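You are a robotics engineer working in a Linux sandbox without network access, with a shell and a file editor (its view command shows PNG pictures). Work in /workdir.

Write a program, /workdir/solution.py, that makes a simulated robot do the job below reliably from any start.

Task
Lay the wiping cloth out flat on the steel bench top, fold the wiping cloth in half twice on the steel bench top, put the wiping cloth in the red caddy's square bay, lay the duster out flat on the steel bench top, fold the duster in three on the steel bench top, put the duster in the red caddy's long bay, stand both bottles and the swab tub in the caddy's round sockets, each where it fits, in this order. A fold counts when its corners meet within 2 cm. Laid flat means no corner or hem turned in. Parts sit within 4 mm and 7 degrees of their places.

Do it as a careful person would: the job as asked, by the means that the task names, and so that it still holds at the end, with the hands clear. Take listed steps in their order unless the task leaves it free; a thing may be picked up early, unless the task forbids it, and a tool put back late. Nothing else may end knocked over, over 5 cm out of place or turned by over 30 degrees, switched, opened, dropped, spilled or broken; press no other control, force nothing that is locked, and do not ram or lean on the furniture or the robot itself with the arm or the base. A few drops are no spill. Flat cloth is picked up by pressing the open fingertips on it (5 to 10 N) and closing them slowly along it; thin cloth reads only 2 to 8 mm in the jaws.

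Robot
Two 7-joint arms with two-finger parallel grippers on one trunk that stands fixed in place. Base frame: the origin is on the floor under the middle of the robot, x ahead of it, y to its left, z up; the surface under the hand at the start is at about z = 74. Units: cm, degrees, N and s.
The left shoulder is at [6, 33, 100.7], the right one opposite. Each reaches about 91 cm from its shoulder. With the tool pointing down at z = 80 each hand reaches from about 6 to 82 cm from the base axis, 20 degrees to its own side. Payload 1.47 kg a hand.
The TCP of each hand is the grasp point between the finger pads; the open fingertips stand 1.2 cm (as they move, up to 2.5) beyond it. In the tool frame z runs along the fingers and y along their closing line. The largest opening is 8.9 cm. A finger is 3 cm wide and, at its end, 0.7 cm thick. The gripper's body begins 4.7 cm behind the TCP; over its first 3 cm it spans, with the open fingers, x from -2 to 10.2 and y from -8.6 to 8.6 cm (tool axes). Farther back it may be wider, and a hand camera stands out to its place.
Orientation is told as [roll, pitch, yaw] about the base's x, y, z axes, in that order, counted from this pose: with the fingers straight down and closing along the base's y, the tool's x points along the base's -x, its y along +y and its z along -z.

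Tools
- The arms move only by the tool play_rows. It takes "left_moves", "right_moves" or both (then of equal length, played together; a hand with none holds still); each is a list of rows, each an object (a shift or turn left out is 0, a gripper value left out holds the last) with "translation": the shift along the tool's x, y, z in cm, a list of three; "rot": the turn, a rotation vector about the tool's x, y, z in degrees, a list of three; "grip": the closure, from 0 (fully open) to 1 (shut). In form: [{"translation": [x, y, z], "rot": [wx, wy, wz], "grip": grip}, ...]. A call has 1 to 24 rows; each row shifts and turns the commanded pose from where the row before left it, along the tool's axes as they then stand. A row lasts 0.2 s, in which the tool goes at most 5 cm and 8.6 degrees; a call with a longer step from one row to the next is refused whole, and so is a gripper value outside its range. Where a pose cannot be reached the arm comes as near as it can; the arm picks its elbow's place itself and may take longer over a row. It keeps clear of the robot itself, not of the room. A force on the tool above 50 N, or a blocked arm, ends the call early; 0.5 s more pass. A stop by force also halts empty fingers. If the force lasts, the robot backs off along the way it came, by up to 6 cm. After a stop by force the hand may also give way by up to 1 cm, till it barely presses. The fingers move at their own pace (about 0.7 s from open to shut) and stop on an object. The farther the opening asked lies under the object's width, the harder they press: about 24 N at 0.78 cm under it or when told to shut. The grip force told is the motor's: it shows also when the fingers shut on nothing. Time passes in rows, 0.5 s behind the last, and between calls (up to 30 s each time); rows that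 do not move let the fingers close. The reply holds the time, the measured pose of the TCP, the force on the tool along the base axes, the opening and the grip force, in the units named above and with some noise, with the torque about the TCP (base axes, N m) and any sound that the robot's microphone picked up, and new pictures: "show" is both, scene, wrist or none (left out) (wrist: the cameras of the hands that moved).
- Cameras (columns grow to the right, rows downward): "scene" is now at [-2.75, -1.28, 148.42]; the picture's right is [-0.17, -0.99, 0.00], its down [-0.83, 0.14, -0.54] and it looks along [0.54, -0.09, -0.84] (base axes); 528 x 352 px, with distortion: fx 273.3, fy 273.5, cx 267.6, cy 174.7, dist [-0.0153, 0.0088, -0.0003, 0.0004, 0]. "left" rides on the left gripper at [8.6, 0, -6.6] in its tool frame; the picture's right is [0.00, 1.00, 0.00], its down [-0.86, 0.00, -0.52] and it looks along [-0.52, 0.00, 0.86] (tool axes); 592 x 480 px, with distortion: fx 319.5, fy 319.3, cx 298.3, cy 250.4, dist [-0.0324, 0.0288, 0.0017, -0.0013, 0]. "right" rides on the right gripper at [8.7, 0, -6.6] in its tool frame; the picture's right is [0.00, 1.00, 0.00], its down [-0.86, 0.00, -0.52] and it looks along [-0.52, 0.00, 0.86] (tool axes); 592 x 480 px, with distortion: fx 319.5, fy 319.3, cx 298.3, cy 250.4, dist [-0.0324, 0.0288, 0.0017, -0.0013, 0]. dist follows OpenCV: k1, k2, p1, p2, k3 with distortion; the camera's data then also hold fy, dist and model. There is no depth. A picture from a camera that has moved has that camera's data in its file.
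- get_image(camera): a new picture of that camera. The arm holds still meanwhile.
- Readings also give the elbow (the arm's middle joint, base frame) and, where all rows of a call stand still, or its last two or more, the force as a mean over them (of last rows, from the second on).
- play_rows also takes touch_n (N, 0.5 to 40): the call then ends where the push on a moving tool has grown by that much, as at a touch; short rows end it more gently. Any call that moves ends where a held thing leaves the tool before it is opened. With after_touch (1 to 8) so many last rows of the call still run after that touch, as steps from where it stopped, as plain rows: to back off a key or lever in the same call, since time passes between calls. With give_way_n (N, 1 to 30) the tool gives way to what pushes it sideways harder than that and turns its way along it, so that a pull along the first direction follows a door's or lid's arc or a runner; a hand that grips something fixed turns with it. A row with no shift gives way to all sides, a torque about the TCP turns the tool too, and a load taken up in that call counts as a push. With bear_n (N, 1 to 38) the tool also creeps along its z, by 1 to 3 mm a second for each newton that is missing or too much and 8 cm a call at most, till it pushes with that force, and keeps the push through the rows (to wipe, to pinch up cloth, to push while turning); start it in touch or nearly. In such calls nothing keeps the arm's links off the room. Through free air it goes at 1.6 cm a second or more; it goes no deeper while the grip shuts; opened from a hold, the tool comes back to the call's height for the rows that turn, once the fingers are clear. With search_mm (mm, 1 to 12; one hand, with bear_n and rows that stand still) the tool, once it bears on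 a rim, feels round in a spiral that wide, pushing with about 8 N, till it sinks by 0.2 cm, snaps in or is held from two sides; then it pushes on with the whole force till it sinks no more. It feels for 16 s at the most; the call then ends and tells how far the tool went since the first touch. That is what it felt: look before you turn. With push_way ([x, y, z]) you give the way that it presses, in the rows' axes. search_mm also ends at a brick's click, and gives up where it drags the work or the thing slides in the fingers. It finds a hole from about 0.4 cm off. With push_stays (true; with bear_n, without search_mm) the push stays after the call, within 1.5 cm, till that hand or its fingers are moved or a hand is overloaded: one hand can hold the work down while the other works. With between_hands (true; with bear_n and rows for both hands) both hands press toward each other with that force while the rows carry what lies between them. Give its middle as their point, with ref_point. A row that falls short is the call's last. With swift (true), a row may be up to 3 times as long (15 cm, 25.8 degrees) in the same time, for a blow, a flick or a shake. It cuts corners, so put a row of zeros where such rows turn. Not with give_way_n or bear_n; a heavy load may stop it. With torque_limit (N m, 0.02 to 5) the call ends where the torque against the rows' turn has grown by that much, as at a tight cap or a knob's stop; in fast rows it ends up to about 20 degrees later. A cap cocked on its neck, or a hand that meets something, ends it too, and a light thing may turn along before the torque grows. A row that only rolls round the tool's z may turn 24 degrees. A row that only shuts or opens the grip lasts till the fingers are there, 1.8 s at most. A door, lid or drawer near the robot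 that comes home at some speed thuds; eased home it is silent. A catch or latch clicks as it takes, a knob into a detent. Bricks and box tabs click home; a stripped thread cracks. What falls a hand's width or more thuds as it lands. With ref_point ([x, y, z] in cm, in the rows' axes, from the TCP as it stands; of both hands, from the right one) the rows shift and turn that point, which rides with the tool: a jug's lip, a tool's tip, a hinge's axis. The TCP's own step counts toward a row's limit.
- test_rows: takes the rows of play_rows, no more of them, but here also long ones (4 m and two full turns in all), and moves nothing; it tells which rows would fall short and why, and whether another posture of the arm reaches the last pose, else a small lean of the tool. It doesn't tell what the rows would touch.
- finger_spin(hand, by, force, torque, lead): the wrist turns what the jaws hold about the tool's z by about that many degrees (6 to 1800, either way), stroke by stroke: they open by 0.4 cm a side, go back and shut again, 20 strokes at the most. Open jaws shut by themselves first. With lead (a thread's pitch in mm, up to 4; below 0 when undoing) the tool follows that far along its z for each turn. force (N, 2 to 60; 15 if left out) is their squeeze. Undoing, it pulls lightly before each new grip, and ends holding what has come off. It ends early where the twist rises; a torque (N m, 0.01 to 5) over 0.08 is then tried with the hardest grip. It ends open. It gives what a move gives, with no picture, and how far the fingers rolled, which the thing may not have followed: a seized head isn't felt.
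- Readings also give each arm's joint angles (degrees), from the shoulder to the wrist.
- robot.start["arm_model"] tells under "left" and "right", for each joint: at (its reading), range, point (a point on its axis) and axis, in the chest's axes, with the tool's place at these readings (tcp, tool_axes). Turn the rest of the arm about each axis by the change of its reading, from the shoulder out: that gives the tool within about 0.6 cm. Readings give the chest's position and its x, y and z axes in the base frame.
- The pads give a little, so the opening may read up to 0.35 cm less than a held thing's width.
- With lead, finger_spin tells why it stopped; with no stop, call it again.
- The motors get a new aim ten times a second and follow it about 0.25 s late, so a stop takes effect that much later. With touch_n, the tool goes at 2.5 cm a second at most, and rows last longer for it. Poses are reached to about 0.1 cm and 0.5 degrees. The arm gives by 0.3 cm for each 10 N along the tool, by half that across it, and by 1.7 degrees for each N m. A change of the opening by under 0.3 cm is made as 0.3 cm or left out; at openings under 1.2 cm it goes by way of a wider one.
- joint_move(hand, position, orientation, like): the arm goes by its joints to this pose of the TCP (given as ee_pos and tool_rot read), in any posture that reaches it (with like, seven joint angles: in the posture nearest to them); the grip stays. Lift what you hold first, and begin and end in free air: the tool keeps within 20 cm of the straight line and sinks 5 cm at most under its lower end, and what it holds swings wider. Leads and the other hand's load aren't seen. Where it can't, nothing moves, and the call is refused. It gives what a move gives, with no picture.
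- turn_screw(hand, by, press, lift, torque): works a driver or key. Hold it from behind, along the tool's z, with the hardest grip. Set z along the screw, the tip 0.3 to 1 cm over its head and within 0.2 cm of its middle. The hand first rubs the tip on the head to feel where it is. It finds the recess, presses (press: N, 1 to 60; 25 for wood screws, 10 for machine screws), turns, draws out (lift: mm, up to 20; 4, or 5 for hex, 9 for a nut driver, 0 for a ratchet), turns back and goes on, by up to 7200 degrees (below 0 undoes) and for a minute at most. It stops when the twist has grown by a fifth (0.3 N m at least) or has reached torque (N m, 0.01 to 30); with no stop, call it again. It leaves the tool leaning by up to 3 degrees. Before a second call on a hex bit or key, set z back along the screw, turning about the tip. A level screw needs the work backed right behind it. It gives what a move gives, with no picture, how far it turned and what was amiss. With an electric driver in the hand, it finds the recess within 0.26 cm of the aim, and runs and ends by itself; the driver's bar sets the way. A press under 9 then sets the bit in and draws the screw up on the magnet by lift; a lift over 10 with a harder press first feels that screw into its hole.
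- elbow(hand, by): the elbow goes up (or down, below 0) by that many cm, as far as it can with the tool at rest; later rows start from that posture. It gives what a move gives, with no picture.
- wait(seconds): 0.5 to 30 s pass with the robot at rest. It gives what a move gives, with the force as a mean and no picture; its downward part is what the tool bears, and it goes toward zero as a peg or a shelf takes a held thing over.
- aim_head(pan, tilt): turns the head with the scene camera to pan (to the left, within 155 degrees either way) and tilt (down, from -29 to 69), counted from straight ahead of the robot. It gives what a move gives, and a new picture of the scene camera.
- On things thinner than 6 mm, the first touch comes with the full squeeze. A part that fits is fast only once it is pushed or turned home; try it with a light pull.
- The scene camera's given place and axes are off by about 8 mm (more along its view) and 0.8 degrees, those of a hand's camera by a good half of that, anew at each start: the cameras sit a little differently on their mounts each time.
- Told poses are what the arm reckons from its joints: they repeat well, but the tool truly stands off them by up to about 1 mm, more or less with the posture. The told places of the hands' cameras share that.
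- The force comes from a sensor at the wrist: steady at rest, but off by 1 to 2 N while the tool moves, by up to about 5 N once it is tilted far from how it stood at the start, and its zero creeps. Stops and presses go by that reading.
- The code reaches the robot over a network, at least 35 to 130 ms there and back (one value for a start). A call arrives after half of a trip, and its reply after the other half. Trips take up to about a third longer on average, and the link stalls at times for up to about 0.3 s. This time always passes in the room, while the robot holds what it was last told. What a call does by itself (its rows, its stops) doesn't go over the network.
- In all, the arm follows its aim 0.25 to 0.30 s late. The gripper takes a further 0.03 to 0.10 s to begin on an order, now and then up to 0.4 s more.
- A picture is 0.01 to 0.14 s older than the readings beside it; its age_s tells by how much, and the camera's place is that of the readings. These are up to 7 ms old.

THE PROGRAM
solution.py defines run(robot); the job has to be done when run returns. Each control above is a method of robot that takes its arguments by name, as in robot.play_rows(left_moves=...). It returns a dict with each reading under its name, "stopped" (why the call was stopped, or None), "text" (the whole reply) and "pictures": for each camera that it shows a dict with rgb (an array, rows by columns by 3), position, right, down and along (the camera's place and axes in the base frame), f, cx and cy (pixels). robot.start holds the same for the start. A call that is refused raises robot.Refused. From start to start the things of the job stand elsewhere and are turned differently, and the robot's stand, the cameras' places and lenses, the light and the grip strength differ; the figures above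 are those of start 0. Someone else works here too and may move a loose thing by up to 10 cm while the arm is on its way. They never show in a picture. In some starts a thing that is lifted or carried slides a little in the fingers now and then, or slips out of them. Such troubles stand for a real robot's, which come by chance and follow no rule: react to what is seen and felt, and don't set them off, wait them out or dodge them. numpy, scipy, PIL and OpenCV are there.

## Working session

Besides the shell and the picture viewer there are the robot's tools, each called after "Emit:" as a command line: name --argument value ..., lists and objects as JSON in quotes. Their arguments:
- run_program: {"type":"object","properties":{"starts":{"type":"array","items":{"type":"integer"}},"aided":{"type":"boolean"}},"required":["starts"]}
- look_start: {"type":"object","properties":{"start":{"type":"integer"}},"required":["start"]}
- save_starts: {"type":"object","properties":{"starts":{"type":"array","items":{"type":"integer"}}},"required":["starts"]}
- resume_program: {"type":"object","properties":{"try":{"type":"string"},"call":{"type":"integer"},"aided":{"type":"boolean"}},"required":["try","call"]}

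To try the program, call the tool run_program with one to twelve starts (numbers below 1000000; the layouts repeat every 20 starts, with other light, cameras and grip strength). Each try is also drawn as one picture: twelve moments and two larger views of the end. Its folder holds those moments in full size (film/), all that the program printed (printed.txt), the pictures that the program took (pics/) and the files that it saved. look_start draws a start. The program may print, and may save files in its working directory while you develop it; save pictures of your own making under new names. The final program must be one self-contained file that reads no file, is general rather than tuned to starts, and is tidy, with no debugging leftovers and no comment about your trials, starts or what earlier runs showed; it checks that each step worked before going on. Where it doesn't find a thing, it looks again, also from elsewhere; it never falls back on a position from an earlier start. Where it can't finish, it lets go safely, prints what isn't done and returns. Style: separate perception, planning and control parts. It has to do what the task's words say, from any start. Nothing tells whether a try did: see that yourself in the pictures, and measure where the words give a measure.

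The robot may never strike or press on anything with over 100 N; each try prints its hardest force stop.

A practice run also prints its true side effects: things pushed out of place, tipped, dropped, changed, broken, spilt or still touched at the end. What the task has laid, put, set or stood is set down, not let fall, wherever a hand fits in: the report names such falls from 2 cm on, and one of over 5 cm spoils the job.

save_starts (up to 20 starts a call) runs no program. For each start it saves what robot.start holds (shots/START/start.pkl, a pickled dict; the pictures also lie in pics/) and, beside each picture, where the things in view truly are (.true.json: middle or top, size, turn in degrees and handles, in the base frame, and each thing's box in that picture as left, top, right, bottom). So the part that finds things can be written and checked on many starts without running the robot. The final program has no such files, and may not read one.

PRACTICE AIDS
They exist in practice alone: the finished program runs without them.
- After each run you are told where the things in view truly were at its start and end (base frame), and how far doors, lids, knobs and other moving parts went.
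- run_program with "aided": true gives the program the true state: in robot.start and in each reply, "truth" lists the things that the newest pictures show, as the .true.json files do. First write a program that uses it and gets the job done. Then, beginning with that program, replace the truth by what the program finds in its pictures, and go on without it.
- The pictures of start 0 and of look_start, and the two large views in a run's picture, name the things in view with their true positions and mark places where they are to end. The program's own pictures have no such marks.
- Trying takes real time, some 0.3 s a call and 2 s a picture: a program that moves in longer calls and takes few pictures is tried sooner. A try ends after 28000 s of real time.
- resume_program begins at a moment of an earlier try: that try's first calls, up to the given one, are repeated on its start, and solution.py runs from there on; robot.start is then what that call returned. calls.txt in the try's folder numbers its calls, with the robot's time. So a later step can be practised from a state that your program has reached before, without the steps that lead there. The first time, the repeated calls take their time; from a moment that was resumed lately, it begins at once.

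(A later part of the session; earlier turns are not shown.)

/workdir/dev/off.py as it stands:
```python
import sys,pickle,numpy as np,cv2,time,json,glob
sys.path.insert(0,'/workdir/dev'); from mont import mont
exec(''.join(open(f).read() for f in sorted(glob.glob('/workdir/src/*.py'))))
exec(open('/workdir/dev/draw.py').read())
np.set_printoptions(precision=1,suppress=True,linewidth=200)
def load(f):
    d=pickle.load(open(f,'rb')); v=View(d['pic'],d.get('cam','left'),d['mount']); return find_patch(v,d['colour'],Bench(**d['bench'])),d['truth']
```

```bash
cd /workdir; ls; ls dev | head -100; wc -l src/*.py; cat dev/mock.py
```

```text
__pycache__
dev
pics
runs
shots
solution.py
src
start0
b2.py
bench1.py
brief.py
build.sh
cal012.pkl
cal1.py
cal2.py
classes.py
cloth1.py
corners.py
curls.py
dents.pkl
dents.py
draw.py
e1.py
e10.py
e11.py
e12.py
e13.py
e14.py
e15.py
e16.py
e2.py
e3.py
e4.py
e5.py
e6.py
e7.py
e8.py
e9.py
hem.py
hooks.py
hooks_029.py
hues.py
irons.py
kin.py
last.sh
layers.py
layouts.pkl
lib0.py
lib1.py
look1.py
m1.py
m2.py
m3.py
m4.py
m5.py
mock.py
mock4.py
mockh.py
mont.py
n1.py
n10.py
n11.py
n2.py
n3.py
n4.py
n5.py
n6.py
n7.py
n8.py
n8_main.py
n9.py
off.py
pick.py
r1.py
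sheet.py
spreads.py
src_029
src_031
src_032
src_034
src_036
src_037
t.py
t_lying.py
tent.py
tri.py
zoom.py
    64 src/a_head.py
   122 src/b_view.py
   153 src/c_caddy.py
   189 src/d_cloth.py
   166 src/e_round.py
   146 src/f_plan.py
   339 src/g_clothplan.py
   122 src/g_roundplan.py
   287 src/h_arms.py
   105 src/i_place.py
   394 src/j_cloth.py
   142 src/k_round.py
    36 src/l_job.py
  2265 total
"""Kinematic mock: catches Python errors in control paths."""
exec(open('/workdir/dev/off.py').read())
class Robot:
    class Refused(Exception): pass
    def __init__(s):
        s.p={'left':np.array([45,10.5,101.]),'right':np.array([28.6,-50,108.])}; s.R={h:Rotation.from_euler('z',180,degrees=True).as_matrix()@np.diag([-1.,1,-1]) for h in HANDS}; s.w={h:8.9 for h in HANDS}; s.t=0; s.min=0.4; s.floor=74.2; s.start=s.rep(); s.n=0
    def rep(s,stopped=None):
        d=dict(time=s.t,stopped=stopped,text='',pictures={c:PIC for c in ('left','right','scene')})
        for h in HANDS:
            d[h+'_ee_pos']=s.p[h].tolist(); d[h+'_tool_rot']=Rotation.from_matrix(s.R[h]@np.diag([-1.,1,-1])).as_euler('xyz',degrees=True).tolist()
            d[h+'_grip_width']=s.w[h]; d[h+'_wrist_force']=[0,0,0]; d[h+'_finger_force']=0; d[h+'_joint angles']=[0]*7; d[h+'_elbow']=(SHOULDERS[h]+[0,0,30]).tolist()
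        return d
    def play_rows(s,left_moves=None,right_moves=None,**o):
        json.dumps([left_moves,right_moves,o])
        if left_moves and right_moves: assert len(left_moves)==len(right_moves)
        for h,m in (('left',left_moves),('right',right_moves)):
            if m: assert 1<=len(m)<=24,len(m)
            for r in m or []:
                tr,ro=np.array(r.get('translation',[0,0,0.])),np.array(r.get('rot',[0,0,0.])); assert np.linalg.norm(tr)<=5 and np.linalg.norm(ro)<=8.6,(tr,ro)
                s.p[h]=s.p[h]+s.R[h]@tr; s.R[h]=s.R[h]@Rotation.from_rotvec(ro,degrees=True).as_matrix()
                if 'grip' in r: s.w[h]=max(8.9*(1-r['grip']),s.min)
        s.t+=.5+.2*len(left_moves or right_moves); return s.rep()
    def joint_move(s,hand,position,orientation,like):
        json.dumps([position,orientation,like]); s.p[hand]=np.array(position); s.R[hand]=Rotation.from_euler('xyz',orientation,degrees=True).as_matrix()@np.diag([-1.,1,-1]); s.t+=2; return s.rep()
    def get_image(s,camera): return s.rep()
PIC=pickle.load(open('/workdir/runs/029_start26/dbg/c0056.pk','rb'))['pic']
def fake(middle,l,w,turn):
    p=FLAT; c=middle+np.array([[1,1],[-1,1],[-1,-1],[1,-1]])*[l/2,w/2]@np.array([toward(turn),toward(turn+90)])
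    ins=np.zeros(p.inside.shape,np.uint8); cv2.fillConvexPoly(ins,np.round((c-p.grid.low)/p.grid.cell)[:,::-1].astype(np.int32),1)
    return replace(p,outline=resampled(c),area=l*w,middle=np.array(middle,float),inside=cv2.distanceTransform(ins,cv2.DIST_L2,3)*p.grid.cell)
FLAT,_=load('/workdir/runs/029_start32/dbg/0204.pkl'); d=pickle.load(open('/workdir/runs/029_start32/dbg/0204.pkl','rb'))
lies_as_seen=lambda *a:True
caddy_has_moved=lambda *a:False
shows_cloth=lambda *a:False
def setup():
    r=Robot(); a=Arms(r); pl=Workplace(a); pl.bench=b=Bench(**d['bench']); pl.caddy=Caddy(np.array([(b.near+b.far)/2-15.5,(b.left+b.right)/2-34.5]),0.,np.array([15.8,16.2])); pl.centre=work_centre(b,pl.caddy); pl.look_at_caddy=lambda:None
    return r,a,pl
if __name__=='__main__':
    r,a,pl=setup(); c=pl.centre; print(c,pl.caddy.middle)
    L=lambda s,n:load(f'/workdir/runs/029_start{s}/dbg/{n:04d}.pkl')[0]
    def script(w,seq):
        it=iter(seq); w.see=lambda *k:next(it); w.see_from_right=lambda p:p; return w
    w=script(WipingClothWork(a,pl,WIPING_CLOTH),[fake(pl.caddy.place((-6,12)),20,14,0),fake(c,29.7,29.7,20),fake(c,29.7,14.9,20),fake(c,14.9,14.9,20),fake(pl.caddy.place((-3,6.5)),14.9,14.9,0),fake(pl.caddy.place(SQUARE_BAY.middle),14.9,14.9,0)]); w.put_away(); print('blue',r.t)
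    w=script(DusterWork(a,pl,DUSTER),[L(32,98),L(32,124),L(21,146),L(21,146),L(32,145),L(26,269),L(26,269),L(26,269)]+[L(32,124)]*5+[fake(c,26.9,26.9,20),fake(c,26.9,9,20),fake(pl.caddy.place(LONG_BAY.middle),26.9,9,0)]); w.put_away(); print('duster',r.t)
    script(w,[L(32,98),fake(c+[0,45],12,12,0)]).move_aside()
    w.put_down(HANDS); a.empty_hands()
    cw=ContainerWork(a,pl); pl.containers={k:pl.caddy.middle+[28,16*i-10] for i,k in enumerate(CONTAINERS)}; pl.containers[CONTAINERS[2]]=c+[15,-10]
    find_standing=lambda v,k,b,near=None:Sighting(np.array(near[:2]) if near is not None else pl.caddy.middle+[28,0])
    cw.holds=lambda k:True; find_socket=lambda v,k,near,w:near
    cw.clear_the_way(); print(pl.containers.values())
    for k in CONTAINERS: cw.seat(k)
    print('seated',r.t)
    import collections; st=collections.Counter()
    for k in CONTAINERS:
      for dx,dy in ((26,0),(35,-8),(26,20),(44,5),(10,28)):
        for ang in range(0,360,30):
            ly=Sighting(pl.caddy.middle+[dx,dy]-5*toward(ang),toward(ang))
            try:
                g,e=plan_righting(k,ly,pl.free_spots(),np.vstack([cw.obstacles(k),pl.caddy.surface()])); kind='slant' if abs(apart(g.lean,0)-SLANT)<.01 else 'turn'
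                if kind=='turn':
                    way=toward(ang+e.yaw-g.yaw); g2,_=plan_righting(k,Sighting(e.tcp[:2]-way*.85*k.grip_height,way),pl.free_spots(),np.vstack([cw.obstacles(k),pl.caddy.surface()])); kind+='+slant' if abs(apart(g2.lean,0)-SLANT)<.01 else '+turn'
            except Trouble: kind='none'
            st[(dx,dy,kind)]+=1
    print(sorted(st.items())); cw.stand_up(k,ly); print(cw.set_down(k,holding(k,at(c,70),180,0)))
```

```bash
cd /workdir; cat src/j_cloth.py
```

```text
class ClothWork:
    """Flattens, folds and stows one cloth."""

    def __init__(self, arms, place, cloth):
        self.arms, self.place, self.cloth = arms, place, cloth
        self.whereabouts = self.doubted = None
        self.released, self.misses, self.peeled = [], 0, False

    def put_away(self):
        """Lay the cloth flat, fold it and put it in its bay; begin anew where a fold doesn't hold."""
        for _ in range(5):
            with contextlib.suppress(Setback):
                return self.stow(self.fold(*self.lay_flat()))
        raise Trouble(f"the {self.cloth.name} doesn't stay folded")

    def fold(self, patch, quad):
        raise NotImplementedError

    def take_edge(self, grips, out):
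        raise NotImplementedError

    def see(self, height=50.0):
        """The whole cloth, seen from above."""
        arms, place = self.arms, self.place
        for attempt in range(6):
            if self.whereabouts is None:
                patch = find_patch(arms.look("scene"), self.cloth.colour, place.bench, 1.0)
                self.whereabouts = (place.centre, place.caddy.middle)[attempt % 2] if patch is None else patch.middle
            hand, other = HANDS if self.whereabouts[1] > place.centre[1] - 20 else HANDS[::-1]
            yaw = (270, 180, 180, 120)[2 * (hand == "right") + attempt // 2 % 2]
            arms.travel({hand: view_pose(hand, self.whereabouts, yaw, height), other: place.rest(other)})
            patch = find_patch(arms.look(hand), self.cloth.colour, place.bench, 0.2 if hand == "left" else 0.9)
            self.whereabouts = None if patch is None else patch.box()[0]
            if patch is not None and patch.whole:
                return patch
            height = min(height + 5, 55)
        raise Trouble(f"the {self.cloth.name} is not in view")

    def see_from_right(self, patch):
        """The cloth as the right hand sees it from the other side, where a raised corner can't pass for a flat one."""
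        arms = self.arms
        arms.travel({"left": self.place.rest("left"), "right": view_pose("right", patch.middle, 90, 50.0)})
        other = find_patch(arms.look("right"), self.cloth.colour, self.place.bench)
        return other if other is not None and other.whole else patch

    def approach(self, grips, patch):
        """Bring the hands over their grips. Tells whether the cloth still lies as it was seen."""
        waiting = {hand: self.place.rest(hand) for hand in HANDS if hand not in grips}
        self.arms.travel({**waiting, **{hand: pose.raised_to(TABLE + 9) for hand, pose in grips.items()}})
        hand = next(iter(grips))
        seen_twice = self.doubted is not None and apart(self.doubted, patch.middle) < 0.8
        unmoved = seen_twice or lies_as_seen(patch, self.arms.look(hand), self.cloth.colour, grips[hand].xy)
        self.doubted = None if unmoved else patch.middle
        return unmoved

    def carry(self, waypoints, **options):
        """Move with the cloth. Where that fails or a hand loses it, lay it down and give the step up."""
        hands = list(waypoints[0])
        stopped = "the cloth slipped" if not self.arms.hold_cloth(hands) else self.arms.follow(waypoints, **options)
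        if stopped or not self.arms.hold_cloth(hands):
            self.put_down(hands)
            raise Setback(f"the {self.cloth.name} had to be put down: {stopped or 'it slipped'}")

    def put_down(self, hands):
        """Lay whatever these hands still hold on the free bench top."""
        arms, centre = self.arms, self.place.centre
        holding = [hand for hand in hands if arms.hold_cloth([hand])]
        self.whereabouts, self.released = None, []
        if len(holding) == 1 and arms.pose(holding[0]).tip[2] > TABLE + 6:
            hand = holding[0]
            other = HANDS[hand == "left"]
            arms.follow([{other: self.place.rest(other).but(yaw=arms.pose(other).yaw)}])
            way, yaw = toward(180), arms.pose(hand).yaw
            path = drawing_path(centre + 11 * way, way, self.cloth.side, 2.0)
            arms.follow([{hand: Pose(point, yaw)} for point in [at(arms.pose(hand).xy, path[0][2])] + path], step=3)
        elif holding:
            arms.follow([carried(arms.poses(holding), at(centre, arms.pose(holding[0]).tip[2])),
                         carried(arms.poses(holding), at(centre + [8, 0], TABLE + 1.0))] if len(holding) == 2 else
                        [{holding[0]: arms.pose(holding[0]).moved(up=-0.1)}], step=3)
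        if holding:
            arms.let_go(holding, 5.0)

    def move_aside(self):
        """Slide the cloth off the free part of the bench top."""
        bench, centre = self.place.bench, self.place.centre
        for _ in range(5):
            patch = self.see(42.0)
            if np.hypot(*(patch.outline - centre).T).min() > 26:
                return
            self.slide_to(patch, np.array([bench.near + 36, bench.left - 14]))
        raise Trouble(f"the {self.cloth.name} can't be moved out of the way")

    def slide_to(self, patch, spot):
        """Push the cloth to a spot by the part of it that goes first."""
        shift = spot - patch.middle
        shift *= min(1.0, 28 / apart(shift, 0))
        inner = patch.inner_places(2.5)
        lead = inner[np.argmax((inner - patch.middle) @ unit(shift) - 0.5 * np.abs((inner - patch.middle) @ across(unit(shift))))]
        self.whereabouts = patch.middle + shift * self.push(patch, lead, shift, 4.0)

    def push(self, patch, spot, shift, force):
        """Press on a spot of the cloth and push it along as far as a hand reaches. Returns the share that was done."""
        for share, hand in itertools.product((1.0, 0.7, 0.45, 0.25), HANDS):
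            grips = easiest_grips({hand: [pose for pose in pinch_poses(hand, spot, shift, 1.5)
                                          if in_reach(hand, pose.moved(share * shift, up=3))]})
            if grips:
                if not self.approach(grips, patch):
                    return 0.0
                self.arms.slide(hand, grips[hand], share * shift, force)
                return share
        raise Trouble(f"the {self.cloth.name} is out of reach")

    def lay_flat(self):
        """Spread and smooth the cloth until it lies flat. Returns its patch and quad.

        What smoothing doesn't mend is tucked under; the cloth is then turned over, which brings that to the top."""
        cloth, flips, flipped, stale, widest = self.cloth, 0, False, 0, 0.0
        for attempt in range(20):
            patch, tucked = self.see(), False
            if self.place.caddy.gap(patch.outline).min() < 0.5:
                self.fetch(patch)
                continue
            if lies_open(patch, cloth, flipped):
                patch, off = self.smooth_out(patch, curled=flips > 0)
                tucked = off > 1.05 + 0.4 * (flips > 0) + 0.02 * attempt
                if not tucked and apart(patch.middle, self.place.centre) < 12:
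                    return patch, fit_quad(patch)
            stale = 0 if patch.area > 1.08 * widest else stale + 1
            widest, flipped = max(widest, patch.area), False
            doubled = 0.38 < patch.area / cloth.side ** 2 < 0.56 and not self.peeled and peeling_stroke(patch)
            self.peeled = bool(doubled)
            if doubled:
                self.push(patch, *doubled, 2.5)
            elif stale > 3 and patch.area < 0.6 * cloth.side ** 2:
                self.shake_loose(patch, attempt)
                stale, widest = 0, 0.0
            else:
                with contextlib.suppress(Setback):
                    flipped = self.open_further(patch, flip=tucked) and tucked
                    flips += flipped
        raise Trouble(f"the {cloth.name} doesn't lie flat")

    def smooth_out(self, patch, curled):
        """Stroke the corners of the open cloth for as long as that helps. Returns its patch and how uneven it stays."""
        cloth, done, last = self.cloth, [], math.inf
        for rounds in itertools.count():
            judged, tolerance, off = patch, 0.62 + 0.08 * rounds, unevenness(patch, cloth)
            owed = curled and off < 10 and any(owes_crimp(corner, done) for corner in fit_quad(patch).corners)
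            if off < tolerance and not owed:
                judged = max(patch, self.see_from_right(patch), key=lambda seen: unevenness(seen, cloth))
                off = unevenness(judged, cloth)
            gaining = rounds < 2 + curled or (rounds < 6 and off < max(last - 0.25, 1.3))
            plan = gaining and (owed or tolerance <= off < 10) and plan_smoothing(judged, cloth, done, curled)
            if not plan:
                return patch, off
            strokes, poses = plan
            if self.approach(poses, judged):
                self.arms.smooth(poses, strokes)
                done += strokes.values()
            patch, last = self.see(), off

    def open_further(self, patch, flip):
        """Spread the cloth by its best pair of tips, or else bring it where it has some. Tells whether it was spread."""
        centre, pairs = self.place.centre, ranked_pairs(patch, fit_quad(patch), self.cloth, self.released)
        astray = apart(patch.middle, centre) > 10
        for worth, a, b in pairs:
            if worth < (0.7 if astray else 0.0) * pairs[0][0] or astray and patch.area < 0.28 * self.cloth.side ** 2:
                break
            plan = plan_spread(patch, a, b, centre, TIP_NIPS[self.misses % len(TIP_NIPS)], flip)
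            if plan:
                return self.approach(plan.grips, patch) and self.spread(plan)
        if astray:
            self.slide_to(patch, centre)
        else:
            self.shake_loose(patch, 0)
        return False

    def spread(self, plan):
        """Pinch two tips, let the cloth hang between them and draw it out over the bench. Tells whether that was done."""
        arms, centre, side = self.arms, self.place.centre, self.cloth.side
        if not arms.pinch(plan.grips, plan.nip.force, slack=0.8,
                          shifts={hand: inward * plan.nip.shift for hand, inward in plan.inward.items()}):
            arms.unpinch_tips(plan.outward(arms.poses()))
            self.misses += 1
            return False
        self.misses, self.whereabouts = 0, centre
        held, line = arms.poses(), toward(LAY_HEADING + 90)
        swing = wrap(heading(line) - heading(held["left"].xy - held["right"].xy))
        span = np.clip(apart(held["left"].xy, held["right"].xy) - 0.8, 10.5, side - 3)
        yaws = {hand: pose.yaw + swing for hand, pose in held.items()}
        self.carry([{hand: pose.moved(up=14) for hand, pose in held.items()},
                    carried(held, at(centre, TABLE + 19), swing / 2),
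                    side_by_side(at(centre, TABLE + 20), line, span, yaws)], step=2.6)
        span = arms.tauten(side - 4.2)
        for share in (1.0, 0.6, 0.3, 0.0):
            yaws = {hand: pose.yaw + swing + share * (plan.turns[hand] - swing) for hand, pose in held.items()}
            if hands_room(side_by_side(at(centre, TABLE), line, span, yaws)) > 1.5:
                break
        self.draw_out(lambda middle: side_by_side(middle, line, span, yaws), plan.way, side - 1.5)
        if plan.flip:
            arms.sweep_free(HANDS, 4.5 * plan.way)
        else:
            arms.unpinch_tips(plan.outward(arms.poses()))
        return True

    def draw_out(self, hands_at, way, hang):
        """Lay the hanging cloth down. Its foot meets the bench slowly and at a low angle, so that it trails."""
        centre = self.place.centre
        for drag in (8.0, 6.0, 4.0, 2.0, 0.0):
            path = [hands_at(point) for point in drawing_path(centre + way * (hang / 2 - 1.5), way, hang, drag)]
            if all(apart(pose.xy, SHOULDERS[hand][:2]) < 83 for hand, pose in path[0].items()):
                break
        self.carry([hands_at(at(centre, TABLE + hang + 1.5)), *path[:1] * 5], step=2.4)
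        self.carry(path[1:2], step=0.8)
        self.carry(path[2:], step=2.0)
        self.released, self.whereabouts = [pose.xy for pose in self.arms.poses().values()], centre

    def shake_loose(self, patch, choice):
        """Lift the top layer alone near a tip, so that folds fall out, and lay the cloth down again."""
        tips = find_tips(patch)
        for tip in tips[choice % max(len(tips), 1):] + tips:
            grips = easiest_grips({"left": pinch_poses("left", tip.place + 4.0 * tip.inward, tip.inward, 4.0)})
            if grips:
                if self.approach(grips, patch):
                    if self.arms.pinch(grips, 7.0, TABLE + 0.5):
                        self.arms.rise(["left"], 28.0)
                    self.put_down(["left"])
                return
        self.slide_to(patch, self.place.centre + [1, 0])

    def fetch(self, patch):
        """Take the cloth out of or off the caddy and lay it on the free bench top."""
        arms, caddy = self.arms, self.place.caddy
        grips = easiest_grips({"right": pinch_poses("right", spot_between_walls(patch, caddy), toward(caddy.turn), 4.5)})
        if grips is None:
            raise Trouble(f"the {self.cloth.name} is out of reach")
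        arms.travel({"left": self.place.rest("left"), "right": grips["right"].raised_to(RIM + 4)})
        if arms.pinch(grips, 9.0, arms.feel_down("right", TABLE + 0.3)) and arms.opening("right") < 2.5:
            arms.rise(["right"], self.cloth.side + 3)
            self.put_down(["right"])
        else:
            arms.let_go(["right"], 5.0)

    def take_by_line(self, patch, quad, share, way, nips, take):
        """Take hold of a ridge along a fold line with both hands.

        Returns the line's middle, the way across it, the cloth's length that way and the width of the pinch."""
        for nip in nips:
            first, second, way, length = fold_line(quad, share, way)
            grips = line_grips(first, second, nip)
            if grips is None:
                raise Setback(f"the fold line of the {self.cloth.name} is out of reach")
            if self.approach(grips, patch) and take(grips, nip):
                return (first + second) / 2, way, length, nip.gap
            patch = self.see()
            quad = fit_quad(patch)
            if quad is None:
                break
        raise Setback(f"the {self.cloth.name} can't be taken along its fold line")

    def pinch_ridge(self, grips, nip):
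        """Pinch a single layer with both hands, or else smooth it out again. Tells whether they hold it."""
        arms, thickest = self.arms, self.cloth.ridge if nip is RIDGE_NIPS[0] else 2.0
        if arms.pinch(grips, nip.force, TABLE + 0.25) and max(map(arms.opening, HANDS)) < thickest:
            return True
        arms.unpinch(HANDS, nip.gap + 1.0, nip.force)
        return False

    def see_folded(self, length, width):
        """The cloth and its quad, if it lies folded to this size."""
        patch = self.see(44.0)
        quad = fit_quad(patch)
        if fold_error(quad, length, width) > self.cloth.tolerance:
            raise Setback(f"the corners of the {self.cloth.name} don't meet")
        return patch, quad

    def stow(self, patch):
        """Put the folded cloth in its bay."""
        place, bay = self.place, self.cloth.bay
        for _ in range(5):
            if place.caddy_has_moved():
                place.look_at_caddy()
            if place.caddy.gap(patch.outline).min() > 0.5:
                with contextlib.suppress(Setback):
                    self.lay_in_bay(patch)
            elif place.caddy.beyond(bay, patch.outline).max() < 2.5:
                self.nudge_into_bay(patch)
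            else:
                break
            patch = self.see_folded(*self.cloth.folded)[0]
            if self.is_in_bay(patch):
                return
        raise Setback(f"the {self.cloth.name} doesn't lie in the {bay.name}")

    def is_in_bay(self, patch):
        return self.place.caddy.beyond(self.cloth.bay, patch.outline).max() < 0.4

    def lay_in_bay(self, patch):
        """Take the folded cloth by its near edge, let it hang and lay it into its bay."""
        arms, place = self.arms, self.place
        grips, out, hang, offset = plan_stow(fit_quad(patch), self.cloth, place.caddy)
        if not self.approach(grips, patch):
            return
        if not self.take_edge(grips, out):
            return arms.let_go(list(grips), 3.0)
        held, way = arms.poses(grips), toward(place.caddy.turn + 180)
        middle, swing = np.mean([pose.xy for pose in held.values()], axis=0), wrap(heading(way) - heading(out))
        path = [point + at(offset * across(way), 0) for point in path_into_bay(place.caddy, self.cloth, hang)]
        self.carry([carried(held, at(middle - 0.3 * hang * out, TABLE + 0.6 * hang)),
                    carried(held, at(middle - 0.7 * hang * out, path[0][2]))], step=1.5)
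        self.carry([carried(held, path[0], swing)], step=2.0, turn=4)
        self.whereabouts = place.caddy.place(self.cloth.bay.middle)
        if place.caddy_has_moved():
            path, self.whereabouts = drawing_path(place.centre + way * hang / 2, way, hang, 4.0, TABLE + 0.3), place.centre
        self.carry([carried(held, point, swing) for point in path[:1] * 4 + path[1:]], step=1.2)
        arms.let_go(list(grips), 3.0)

    def nudge_into_bay(self, patch):
        """Push a cloth that rests on a wall of its bay toward the bay's middle."""
        caddy, middle = self.place.caddy, patch.box()[0]
        shift = caddy.place(self.cloth.bay.middle) - middle
        grips = easiest_grips({"right": pinch_poses("right", middle + unit(shift), toward(caddy.turn), 1.5)})
        if grips and self.approach(grips, patch):
            self.arms.slide("right", grips["right"], shift, top=CADDY_FLOOR + 1.0)


class WipingClothWork(ClothWork):

    def fold(self, patch, quad):
        side, first, second = self.cloth.side, toward(LAY_HEADING - 90), toward(LAY_HEADING + 167)
        self.halve(first, 0.0, *self.take_by_line(patch, quad, 0.5, first, RIDGE_NIPS, self.pinch_ridge))
        patch, quad = self.see_folded(side, side / 2)
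        self.halve(second, 0.3, *self.take_by_line(patch, quad, 0.5, second, TENT_NIPS, self.squeeze_ridge))
        return self.see_folded(*self.cloth.folded)[0]

    def take_edge(self, grips, out):
        nip = self.cloth.lip
        return self.arms.pinch(grips, nip.force, TABLE + 0.7, dict.fromkeys(grips, -nip.shift * out))

    def squeeze_ridge(self, grips, nip):
        """Take both layers of the halved cloth. Tells whether the hands hold them.

        The right hand pinches them where the fold joins them and lifts them into a tent, whose ridge the left hand takes."""
        arms = self.arms
        arms.pinch({"right": grips["right"]}, nip.force, TABLE + 0.5)
        if not 0.27 < arms.opening("right") < 0.8:
            arms.unpinch(["right"], nip.gap + 1.0, nip.force)
            return False
        right = arms.pose("right").raised_to(TABLE + TENT_HEIGHT)
        left = astride_ridge(grips, right, TENT_SLOPE, 2.0)
        arms.move({"left": left.moved(2.5 * unit(left.xy - right.xy), up=6.5).but(gap=5.5)})
        self.carry([{"right": right}], step=0.8)
        for depth in (2.0, 3.0):
            arms.move({"left": astride_ridge(grips, right, TENT_SLOPE, depth).but(gap=5.5)}, step=2.0)
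            if arms.squeeze("left") > 0.32:
                break
        self.carry([{"left": astride_ridge(grips, right, 0.0, depth), "right": right}], step=1.0)
        return True

    def halve(self, way, thicker, middle, now, length, gap):
        """Lift the cloth by its middle line, so that the halves hang together, and lay them down toward `way`."""
        swing = wrap(heading(way) - heading(now))
        swing, way = (swing, way) if abs(swing) > 8 else (0.0, now)
        held, hang = self.arms.poses(), (length - gap) / 2
        level = {hand: pose.raised_to(TABLE) for hand, pose in held.items()}
        start = self.place.centre - way * (hang / 2 + 6.5 - gap / 4)
        path = [(held, 0, hang + 2.8)] * 6 + [(held, 0.5, hang + 1.4), (held, 6.0, hang - 1.2),
                                              (level, hang + 4.5, 1.5 + thicker), (level, hang + 6.5, 0.8 + thicker)]
        self.carry([carried(held, at(middle, TABLE + hang + 2.8))], step=1.6)
        self.carry([carried(held, at(start, TABLE + hang + 2.8), swing)], step=1.5, turn=3)
        self.carry([carried(hands, at(start + way * along, TABLE + z), swing) for hands, along, z in path], step=1.0)
        self.arms.let_go(HANDS, 3.5)
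        self.whereabouts = self.place.centre


class DusterWork(ClothWork):

    def fold(self, patch, quad):
        """Lift the cloth along a third and carry that ridge over to the far hem."""
        middle, way, length, gap = self.take_by_line(patch, quad, 1 / 3, toward(LAY_HEADING - 90), RIDGE_NIPS,
                                                     self.pinch_ridge)
        held, flap = self.arms.poses(), length / 3 - gap / 2
        hinge = middle + way * flap
        path = [(flap * math.cos(angle) + 0.4 * (angle < 1), (flap + 0.6) * math.sin(angle) + 0.9)
                for angle in np.radians([150, 120, 100, 90, 90, 90, 75, 60, 45, 30, 15, 0])]
        self.carry([carried(held, at(hinge + way * along, TABLE + z)) for along, z in path], step=1.1)
        self.arms.let_go(HANDS, 3.5)
        self.whereabouts = middle + way * length / 2
        return self.see_folded(*self.cloth.folded)[0]

    def take_edge(self, grips, out):
        return self.arms.lift_hem(grips, out, self.cloth.lip, TABLE + 0.5) and self.arms.opening("right") > 0.25
```

```bash
cd /workdir; cat src/a_head.py src/h_arms.py
```

```text
"""Flatten, fold and stow two cloths, then stand two bottles and a tub in the caddy.

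Perception turns pictures into outlines and places, planning picks grips and paths,
control moves the arms, and the job strings them together. Units: cm, degrees, N, s.
"""
import contextlib
import functools
import itertools
import math
import re
from dataclasses import dataclass, field, replace

import cv2
import numpy as np
from scipy.ndimage import map_coordinates
from scipy.optimize import least_squares, minimize
from scipy.spatial.transform import Rotation

HANDS = ("left", "right")
TABLE = 74.0
RIM = TABLE + 3.0
CADDY_FLOOR = TABLE + 0.4
CADDY_FOOT = TABLE + 0.75


class Trouble(Exception):
    """A step did not work."""


class Setback(Trouble):
    """A step went wrong in a way that doing it again makes good; the hands are empty."""


class OutOfTime(Exception):
    """The job has to be given up."""


def unit(v):
    return np.asarray(v, float) / max(np.linalg.norm(v), 1e-9)


def apart(a, b):
    return float(np.linalg.norm(np.asarray(a, float) - b))


def at(xy, z):
    return np.array([xy[0], xy[1], z], float)


def heading(v):
    return math.degrees(math.atan2(v[1], v[0]))


def toward(angle):
    return np.array([math.cos(math.radians(angle)), math.sin(math.radians(angle))])


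def across(v):
    return np.array([-v[1], v[0]], float)


def wrap(angle, about=0.0, period=360.0):
    return (angle - about + period / 2) % period - period / 2 + about



# ================================================================ control

TIME_ALLOWED = 3000.0
SMALL_TURN = 30.0


class Arms:
    """Moves the two hands and takes pictures."""

    def __init__(self, robot):
        self.robot = robot
        self.readings = dict(robot.start)
        self.mounts = {}
        self.lane = (-41.0, 48.0)
        self.deadline = self.readings["time"] + TIME_ALLOWED

    def call(self, tool, **arguments):
        if self.readings["time"] > self.deadline:
            raise OutOfTime("the job takes too long")
        try:
            reply = getattr(self.robot, tool)(**arguments)
        except self.robot.Refused as refusal:
            raise Trouble(f"{tool} was refused: {refusal}") from refusal
        self.readings.update(reply)
        return reply

    def look(self, camera):
        picture = self.call("get_image", camera=camera)["pictures"][camera]
        return View(picture, camera, self.mounts.get(camera, np.zeros(6)))

    def opening(self, hand):
        return self.readings[hand + "_grip_width"]

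    def force(self, hand):
        return np.array(self.readings[hand + "_wrist_force"], float)

    def pose(self, hand):
        tcp = np.array(self.readings[hand + "_ee_pos"], float)
        turn = Rotation.from_euler("xyz", self.readings[hand + "_tool_rot"], degrees=True)
        along = turn.apply([0, 0, -1])
        lean = unit(along[:2]) * math.degrees(math.acos(min(1.0, -along[2])))
        level = Rotation.from_rotvec([-lean[1], lean[0], 0], degrees=True) * turn
        roll = self.readings[hand + "_joint angles"][6] * (1 if hand == "left" else -1)
        return Pose(tcp + FINGERTIP * along, wrap(heading(level.apply([1, 0, 0])), middle_yaw(hand, tcp) + roll), lean)

    def poses(self, hands=HANDS):
        return {hand: self.pose(hand) for hand in hands}

    def play(self, rows, **options):
        return self.call("play_rows", **{hand + "_moves": moves for hand, moves in rows.items()}, **options)

    def rows(self, hand, path):
        rows, last = [], self.pose(hand)
        for pose in path:
            rows.append({"translation": (last.axes.T @ (pose.tcp - last.tcp)).tolist(),
                         "rot": Rotation.from_matrix(last.axes.T @ pose.axes).as_rotvec(degrees=True).tolist()})
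            if pose.gap is not None:
                rows[-1]["grip"] = closure(pose.gap)
            last = pose
        return rows

    def follow(self, waypoints, step=4.2, turn=7.5, **options):
        """Move through waypoints (hand -> Pose) on straight lines. Returns why it was stopped, or None."""
        last, path = self.poses(waypoints[0]), []
        for goal in waypoints:
            goal = {hand: within_reach(hand, pose) for hand, pose in goal.items()}
            count = max(math.ceil(max(apart(goal[hand].tcp, last[hand].tcp) / step, 1,
                                      math.hypot(goal[hand].yaw - last[hand].yaw,
                                                 apart(goal[hand].lean, last[hand].lean)) / turn)) for hand in goal)
            path += [{hand: last[hand].blend(goal[hand], (k + 1) / count) for hand in goal} for k in range(count)]
            last = goal
        for first in range(0, len(path), 24):
            part = path[first:first + 24]
            stopped = self.play({hand: self.rows(hand, [row[hand] for row in part]) for hand in last},
                                **options)["stopped"]
            if stopped:
                return stopped
            if any(apart(self.pose(hand).tip, pose.tip) > 1.5 for hand, pose in part[-1].items()):
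                return "a hand fell short"
        return None

    def move(self, *waypoints, **options):
        stopped = self.follow(waypoints, **options)
        if stopped:
            raise Trouble(stopped)

    def elbow_out(self, hand):
        """How far the elbow stands sideways off the line from the shoulder to the hand."""
        shoulder = SHOULDERS[hand][:2]
        return abs(across(unit(self.pose(hand).xy - shoulder)) @ (self.readings[hand + "_elbow"][:2] - shoulder))

    def spin(self, yaws):
        """Turn hands on the spot by their joints, which also sets their elbows upright."""
        for hand, yaw in yaws.items():
            pose = self.pose(hand)
            if abs(yaw - pose.yaw) > SMALL_TURN or self.elbow_out(hand) > 9:
                pose = pose.but(yaw=yaw)
                turn = Rotation.from_matrix(pose.axes @ np.diag([-1.0, 1.0, -1.0])).as_euler("xyz", degrees=True)
                self.call("joint_move", hand=hand, position=pose.tcp.tolist(), orientation=turn.tolist(),
                          like=upright_posture(hand, pose))

    def travel(self, goals):
        """Take hands up, over and down to their goals, keeping them off each other."""
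        goals = {hand: within_reach(hand, pose) for hand, pose in goals.items()}
        if any(self.pose(hand).tip[2] < TRAVEL_HEIGHT - 1 for hand in goals):
            self.move({hand: pose.raised_to(max(pose.tip[2], TRAVEL_HEIGHT)) for hand, pose in self.poses(goals).items()})
        over = {hand: pose.raised_to(max(pose.tip[2], TRAVEL_HEIGHT)) for hand, pose in goals.items()}
        yaws = {hand: pose.yaw for hand, pose in goals.items()}
        turned = {hand: self.pose(hand).but(yaw=yaw) for hand, yaw in yaws.items()}
        unturned = {hand: pose.but(yaw=self.pose(hand).yaw) for hand, pose in over.items()}
        if not self._may_spin(turned) or not self._free([turned, over]):
            there = self._free([unturned, over]) and all(wrist_strain(*item) < 165 for item in unturned.items())
            self.move(unturned if there else {hand: aside(hand, pose) for hand, pose in self.poses().items()})
        self.spin(yaws)
        self.move(over, goals)

    def _may_spin(self, turned):
        now = self.poses()
        spinning = [hand for hand, pose in turned.items() if abs(pose.yaw - now[hand].yaw) > SMALL_TURN]
        return not spinning or (apart(now["left"].xy, now["right"].xy) > 25 and all(
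            self.lane[0] < now[hand].xy[1] < self.lane[1] and wrist_strain(hand, turned[hand]) < 165 for hand in spinning))

    def _free(self, waypoints):
        last = self.poses()
        for goal in waypoints:
            goal = {**last, **goal}
            for share in np.linspace(0.1, 1, 10):
                if hands_room({hand: last[hand].blend(goal[hand], share) for hand in HANDS}) < 0.5:
                    return False
            last = goal
        return True

    def open(self, hands, gap):
        self.play({hand: [{"grip": closure(gap)}] * 2 for hand in hands})

    def rise(self, hands, by=8.0):
        self.follow([{hand: pose.moved(up=by) for hand, pose in self.poses(hands).items()}], step=2.5)

    def _onto_cloth(self, poses, top):
        self.follow([{hand: pose.raised_to(top + 0.4 - fingers_short(pose.gap or 0) + 0.025 * apart(pose.lean, 0))
                      for hand, pose in poses.items()}], step=3)

    def _bear(self, force, *phases):
        """Press on cloth. In each phase the fingers go through some openings while the hands shift evenly.

        The robot stops when cloth leaves the opening fingers; the remaining rows are then played on."""
        rows = {hand: [{}] * 3 for hand in phases[0]}
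        for phase in phases:
            for hand, (gaps, shift) in phase.items():
                step = (self.pose(hand).axes.T @ at(np.divide(shift, len(gaps)), 0)).tolist()
                rows[hand] += [{"grip": closure(gap), "translation": step} for gap in gaps]
        for _ in range(3):
            stopped = self.play({hand: moves + [{}] * 2 for hand, moves in rows.items()}, bear_n=force)["stopped"]
            row = re.search(r"row (\d+).*left the tool", stopped or "")
            if not row:
                break
            rows = {hand: moves[int(row[1]) - 1:] for hand, moves in rows.items()}

    def pinch(self, grips, force, top=TABLE + 0.2, shifts=None, slack=0.0):
        """Press the open fingertips on cloth and shut them along it. Tells whether every hand holds some."""
        self._onto_cloth(grips, top)
        self._bear(force, {hand: (np.linspace(pose.gap, 0, 7)[1:], (shifts or {}).get(hand, (0, 0)))
                           for hand, pose in grips.items()})
        for _ in range(3):
            before = {hand: self.opening(hand) for hand in grips}
            if max(before.values()) < 0.35:
                break
            self.play({hand: [{"grip": 1.0}] * 3 for hand in grips}, bear_n=3.0)
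            if all(before[hand] - self.opening(hand) < 0.05 for hand in grips):
                break
        poses = self.poses(grips)
        middle = np.mean([pose.xy for pose in poses.values()], axis=0)
        self.follow([{hand: pose.moved(slack * unit(middle - pose.xy), up=1.5) for hand, pose in poses.items()}], step=0.8)
        return self.hold_cloth(grips)

    def lift_hem(self, grips, out, nip, top=TABLE + 0.2):
        """Pin cloth with the inner fingertips and turn its edge up between the fingers. Tells whether every hand holds it."""
        self._onto_cloth(grips, top)
        self.play({hand: [{}] * 6 for hand in grips}, bear_n=nip.force)
        self.play({hand: self.rows(hand, hem_turning(self.pose(hand), out, nip)) + [{}] * 2 for hand in grips})
        self.rise(grips, 1.5)
        return self.hold_cloth(grips)

    def squeeze(self, hand):
        """Shut a hand on cloth that stands up between its fingers. Returns the opening."""
        self.play({hand: [{"grip": closure(gap)} for gap in np.linspace(self.opening(hand), 0, 6)[1:]] + [{}] * 3})
        return self.opening(hand)

    def hold_cloth(self, hands):
        return all(self.opening(hand) > 0.04 for hand in hands)

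    def smooth(self, poses, strokes, force=7.0):
        """Hold cloth down with one finger of each hand and stroke it outward with the other by opening the hands.

        The hands first draw the cloth between them straight."""
        def phase(begin, end, count):
            return {hand: (np.linspace(begin[hand], end[hand], count + 1)[1:], stroke.way * (end[hand] - begin[hand]) / 2)
                    for hand, stroke in strokes.items()}

        self._onto_cloth({hand: pose.but(lean=pose.lean + 1.2 * strokes[hand].way) for hand, pose in poses.items()},
                         TABLE + 0.1)
        middle = np.mean([pose.xy for pose in poses.values()], axis=0)
        shut, wide = {hand: pose.gap for hand, pose in poses.items()}, {hand: strokes[hand].gap for hand in poses}
        draw = {hand: ([shut[hand]] * 3, 0.6 * unit(pose.xy - middle)) for hand, pose in poses.items()}
        on_tip = {hand: apart(stroke.start, stroke.corner) + shut[hand] / 2 - CRIMP_MARGIN if stroke.crimps else stroke.gap
                  for hand, stroke in strokes.items()}
        self._bear(force, draw, phase(shut, on_tip, 8))
        if any(stroke.crimps for stroke in strokes.values()):
            arched = {hand: on_tip[hand] - 3.6 * stroke.crimps for hand, stroke in strokes.items()}
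            self._bear(force, phase(on_tip, arched, 6), phase(arched, arched, 2), phase(arched, wide, 8))
        self.rise(poses, 6.0)

    def unpinch(self, hands, gap, force=5.0, top=TABLE):
        """Let go by opening the fingers while they press on the cloth, which draws out the pinched ridge."""
        self._onto_cloth(self.poses(hands), top)
        self._bear(force, dict.fromkeys(hands, (np.linspace(0, gap, 7)[1:], (0, 0))))
        self.rise(hands)

    def unpinch_tips(self, outward):
        """Let go of pinched tips. The inner fingers draw the cloth back from them, so that they can't tip over
        and tuck under, and then take out the slack."""
        self._onto_cloth(self.poses(outward), max(max(self.pose(hand).tip[2] for hand in outward) - 1.5, TABLE + 0.1))
        self._bear(5.0, *({hand: (gaps, shift * way) for hand, way in outward.items()}
                          for gaps, shift in ((np.linspace(0, 4.0, 7)[1:], -2.0), ([4.0] * 3, -2.0), ([4.0] * 6, 6.3))))
        self.rise(outward)

    def sweep_free(self, hands, shift):
        """Let go of a pinched ridge and brush it over."""
        self.open(hands, 3.0)
        self.follow([{hand: pose.moved(shift, up=-0.2) for hand, pose in self.poses(hands).items()}], step=1.0)
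        self.rise(hands)

    def let_go(self, hands, gap):
        """Let go by opening the fingers where they are."""
        self.open(hands, gap)
        self.rise(hands)

    def feel_down(self, hand, z, force=3.0):
        """Lower a hand until it touches something, to z at the lowest. Returns the height of its tip."""
        self.follow([{hand: self.pose(hand).raised_to(z)}], step=0.3, touch_n=force)
        return self.pose(hand).tip[2]

    def slide(self, hand, grip, shift, force=4.0, top=TABLE + 0.5):
        """Press on a cloth and push it along."""
        self._onto_cloth({hand: grip}, top)
        self._bear(force, {hand: ([grip.gap] * min(19, math.ceil(apart(shift, 0) / 1.5) + 1), shift)})
        self.rise([hand])

    def empty_hands(self):
        """Lower whatever the hands hold until it rests, and let go of it."""
        holding = [hand for hand in HANDS if self.hold_cloth([hand]) and self.readings[hand + "_finger_force"] > 8]
        if len(holding) == 2:
            self.follow([{hand: pose.raised_to(TABLE + 4) for hand, pose in self.poses().items()}], step=0.5, touch_n=4.0)
        for hand in holding:
            self.feel_down(hand, TABLE + 1.0, 4.0)
            self.open([hand], min(self.opening(hand) + 3.0, WIDEST))
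        self.follow([{hand: pose.raised_to(max(pose.tip[2], TRAVEL_HEIGHT)) for hand, pose in self.poses().items()}], step=2.5)

    def tauten(self, longest):
        """Draw the hands apart until the cloth between them is straight, or else to `longest`. Returns their distance."""
        line = unit(self.pose("left").xy - self.pose("right").xy)

        def span():
            return apart(self.pose("left").xy, self.pose("right").xy)

        def tension():
            return float((self.force("right") - self.force("left"))[:2] @ line) / 2

        def widen(by, **options):
            self.follow([{hand: self.pose(hand).moved(line * way * by / 2) for hand, way in zip(HANDS, (1, -1))}],
                        **options)

        slack = tension()
        for _ in range(6):
            if span() > longest - 0.3 or not self.hold_cloth(HANDS):
                break
            widen(min(9.0, longest - span()), step=0.2, touch_n=2.2)
            if tension() - slack > 0.6:
                widen(-0.2)
                break
        return span()


def closure(gap):
    return float(np.clip(1 - gap / WIDEST, 0, 1))
```

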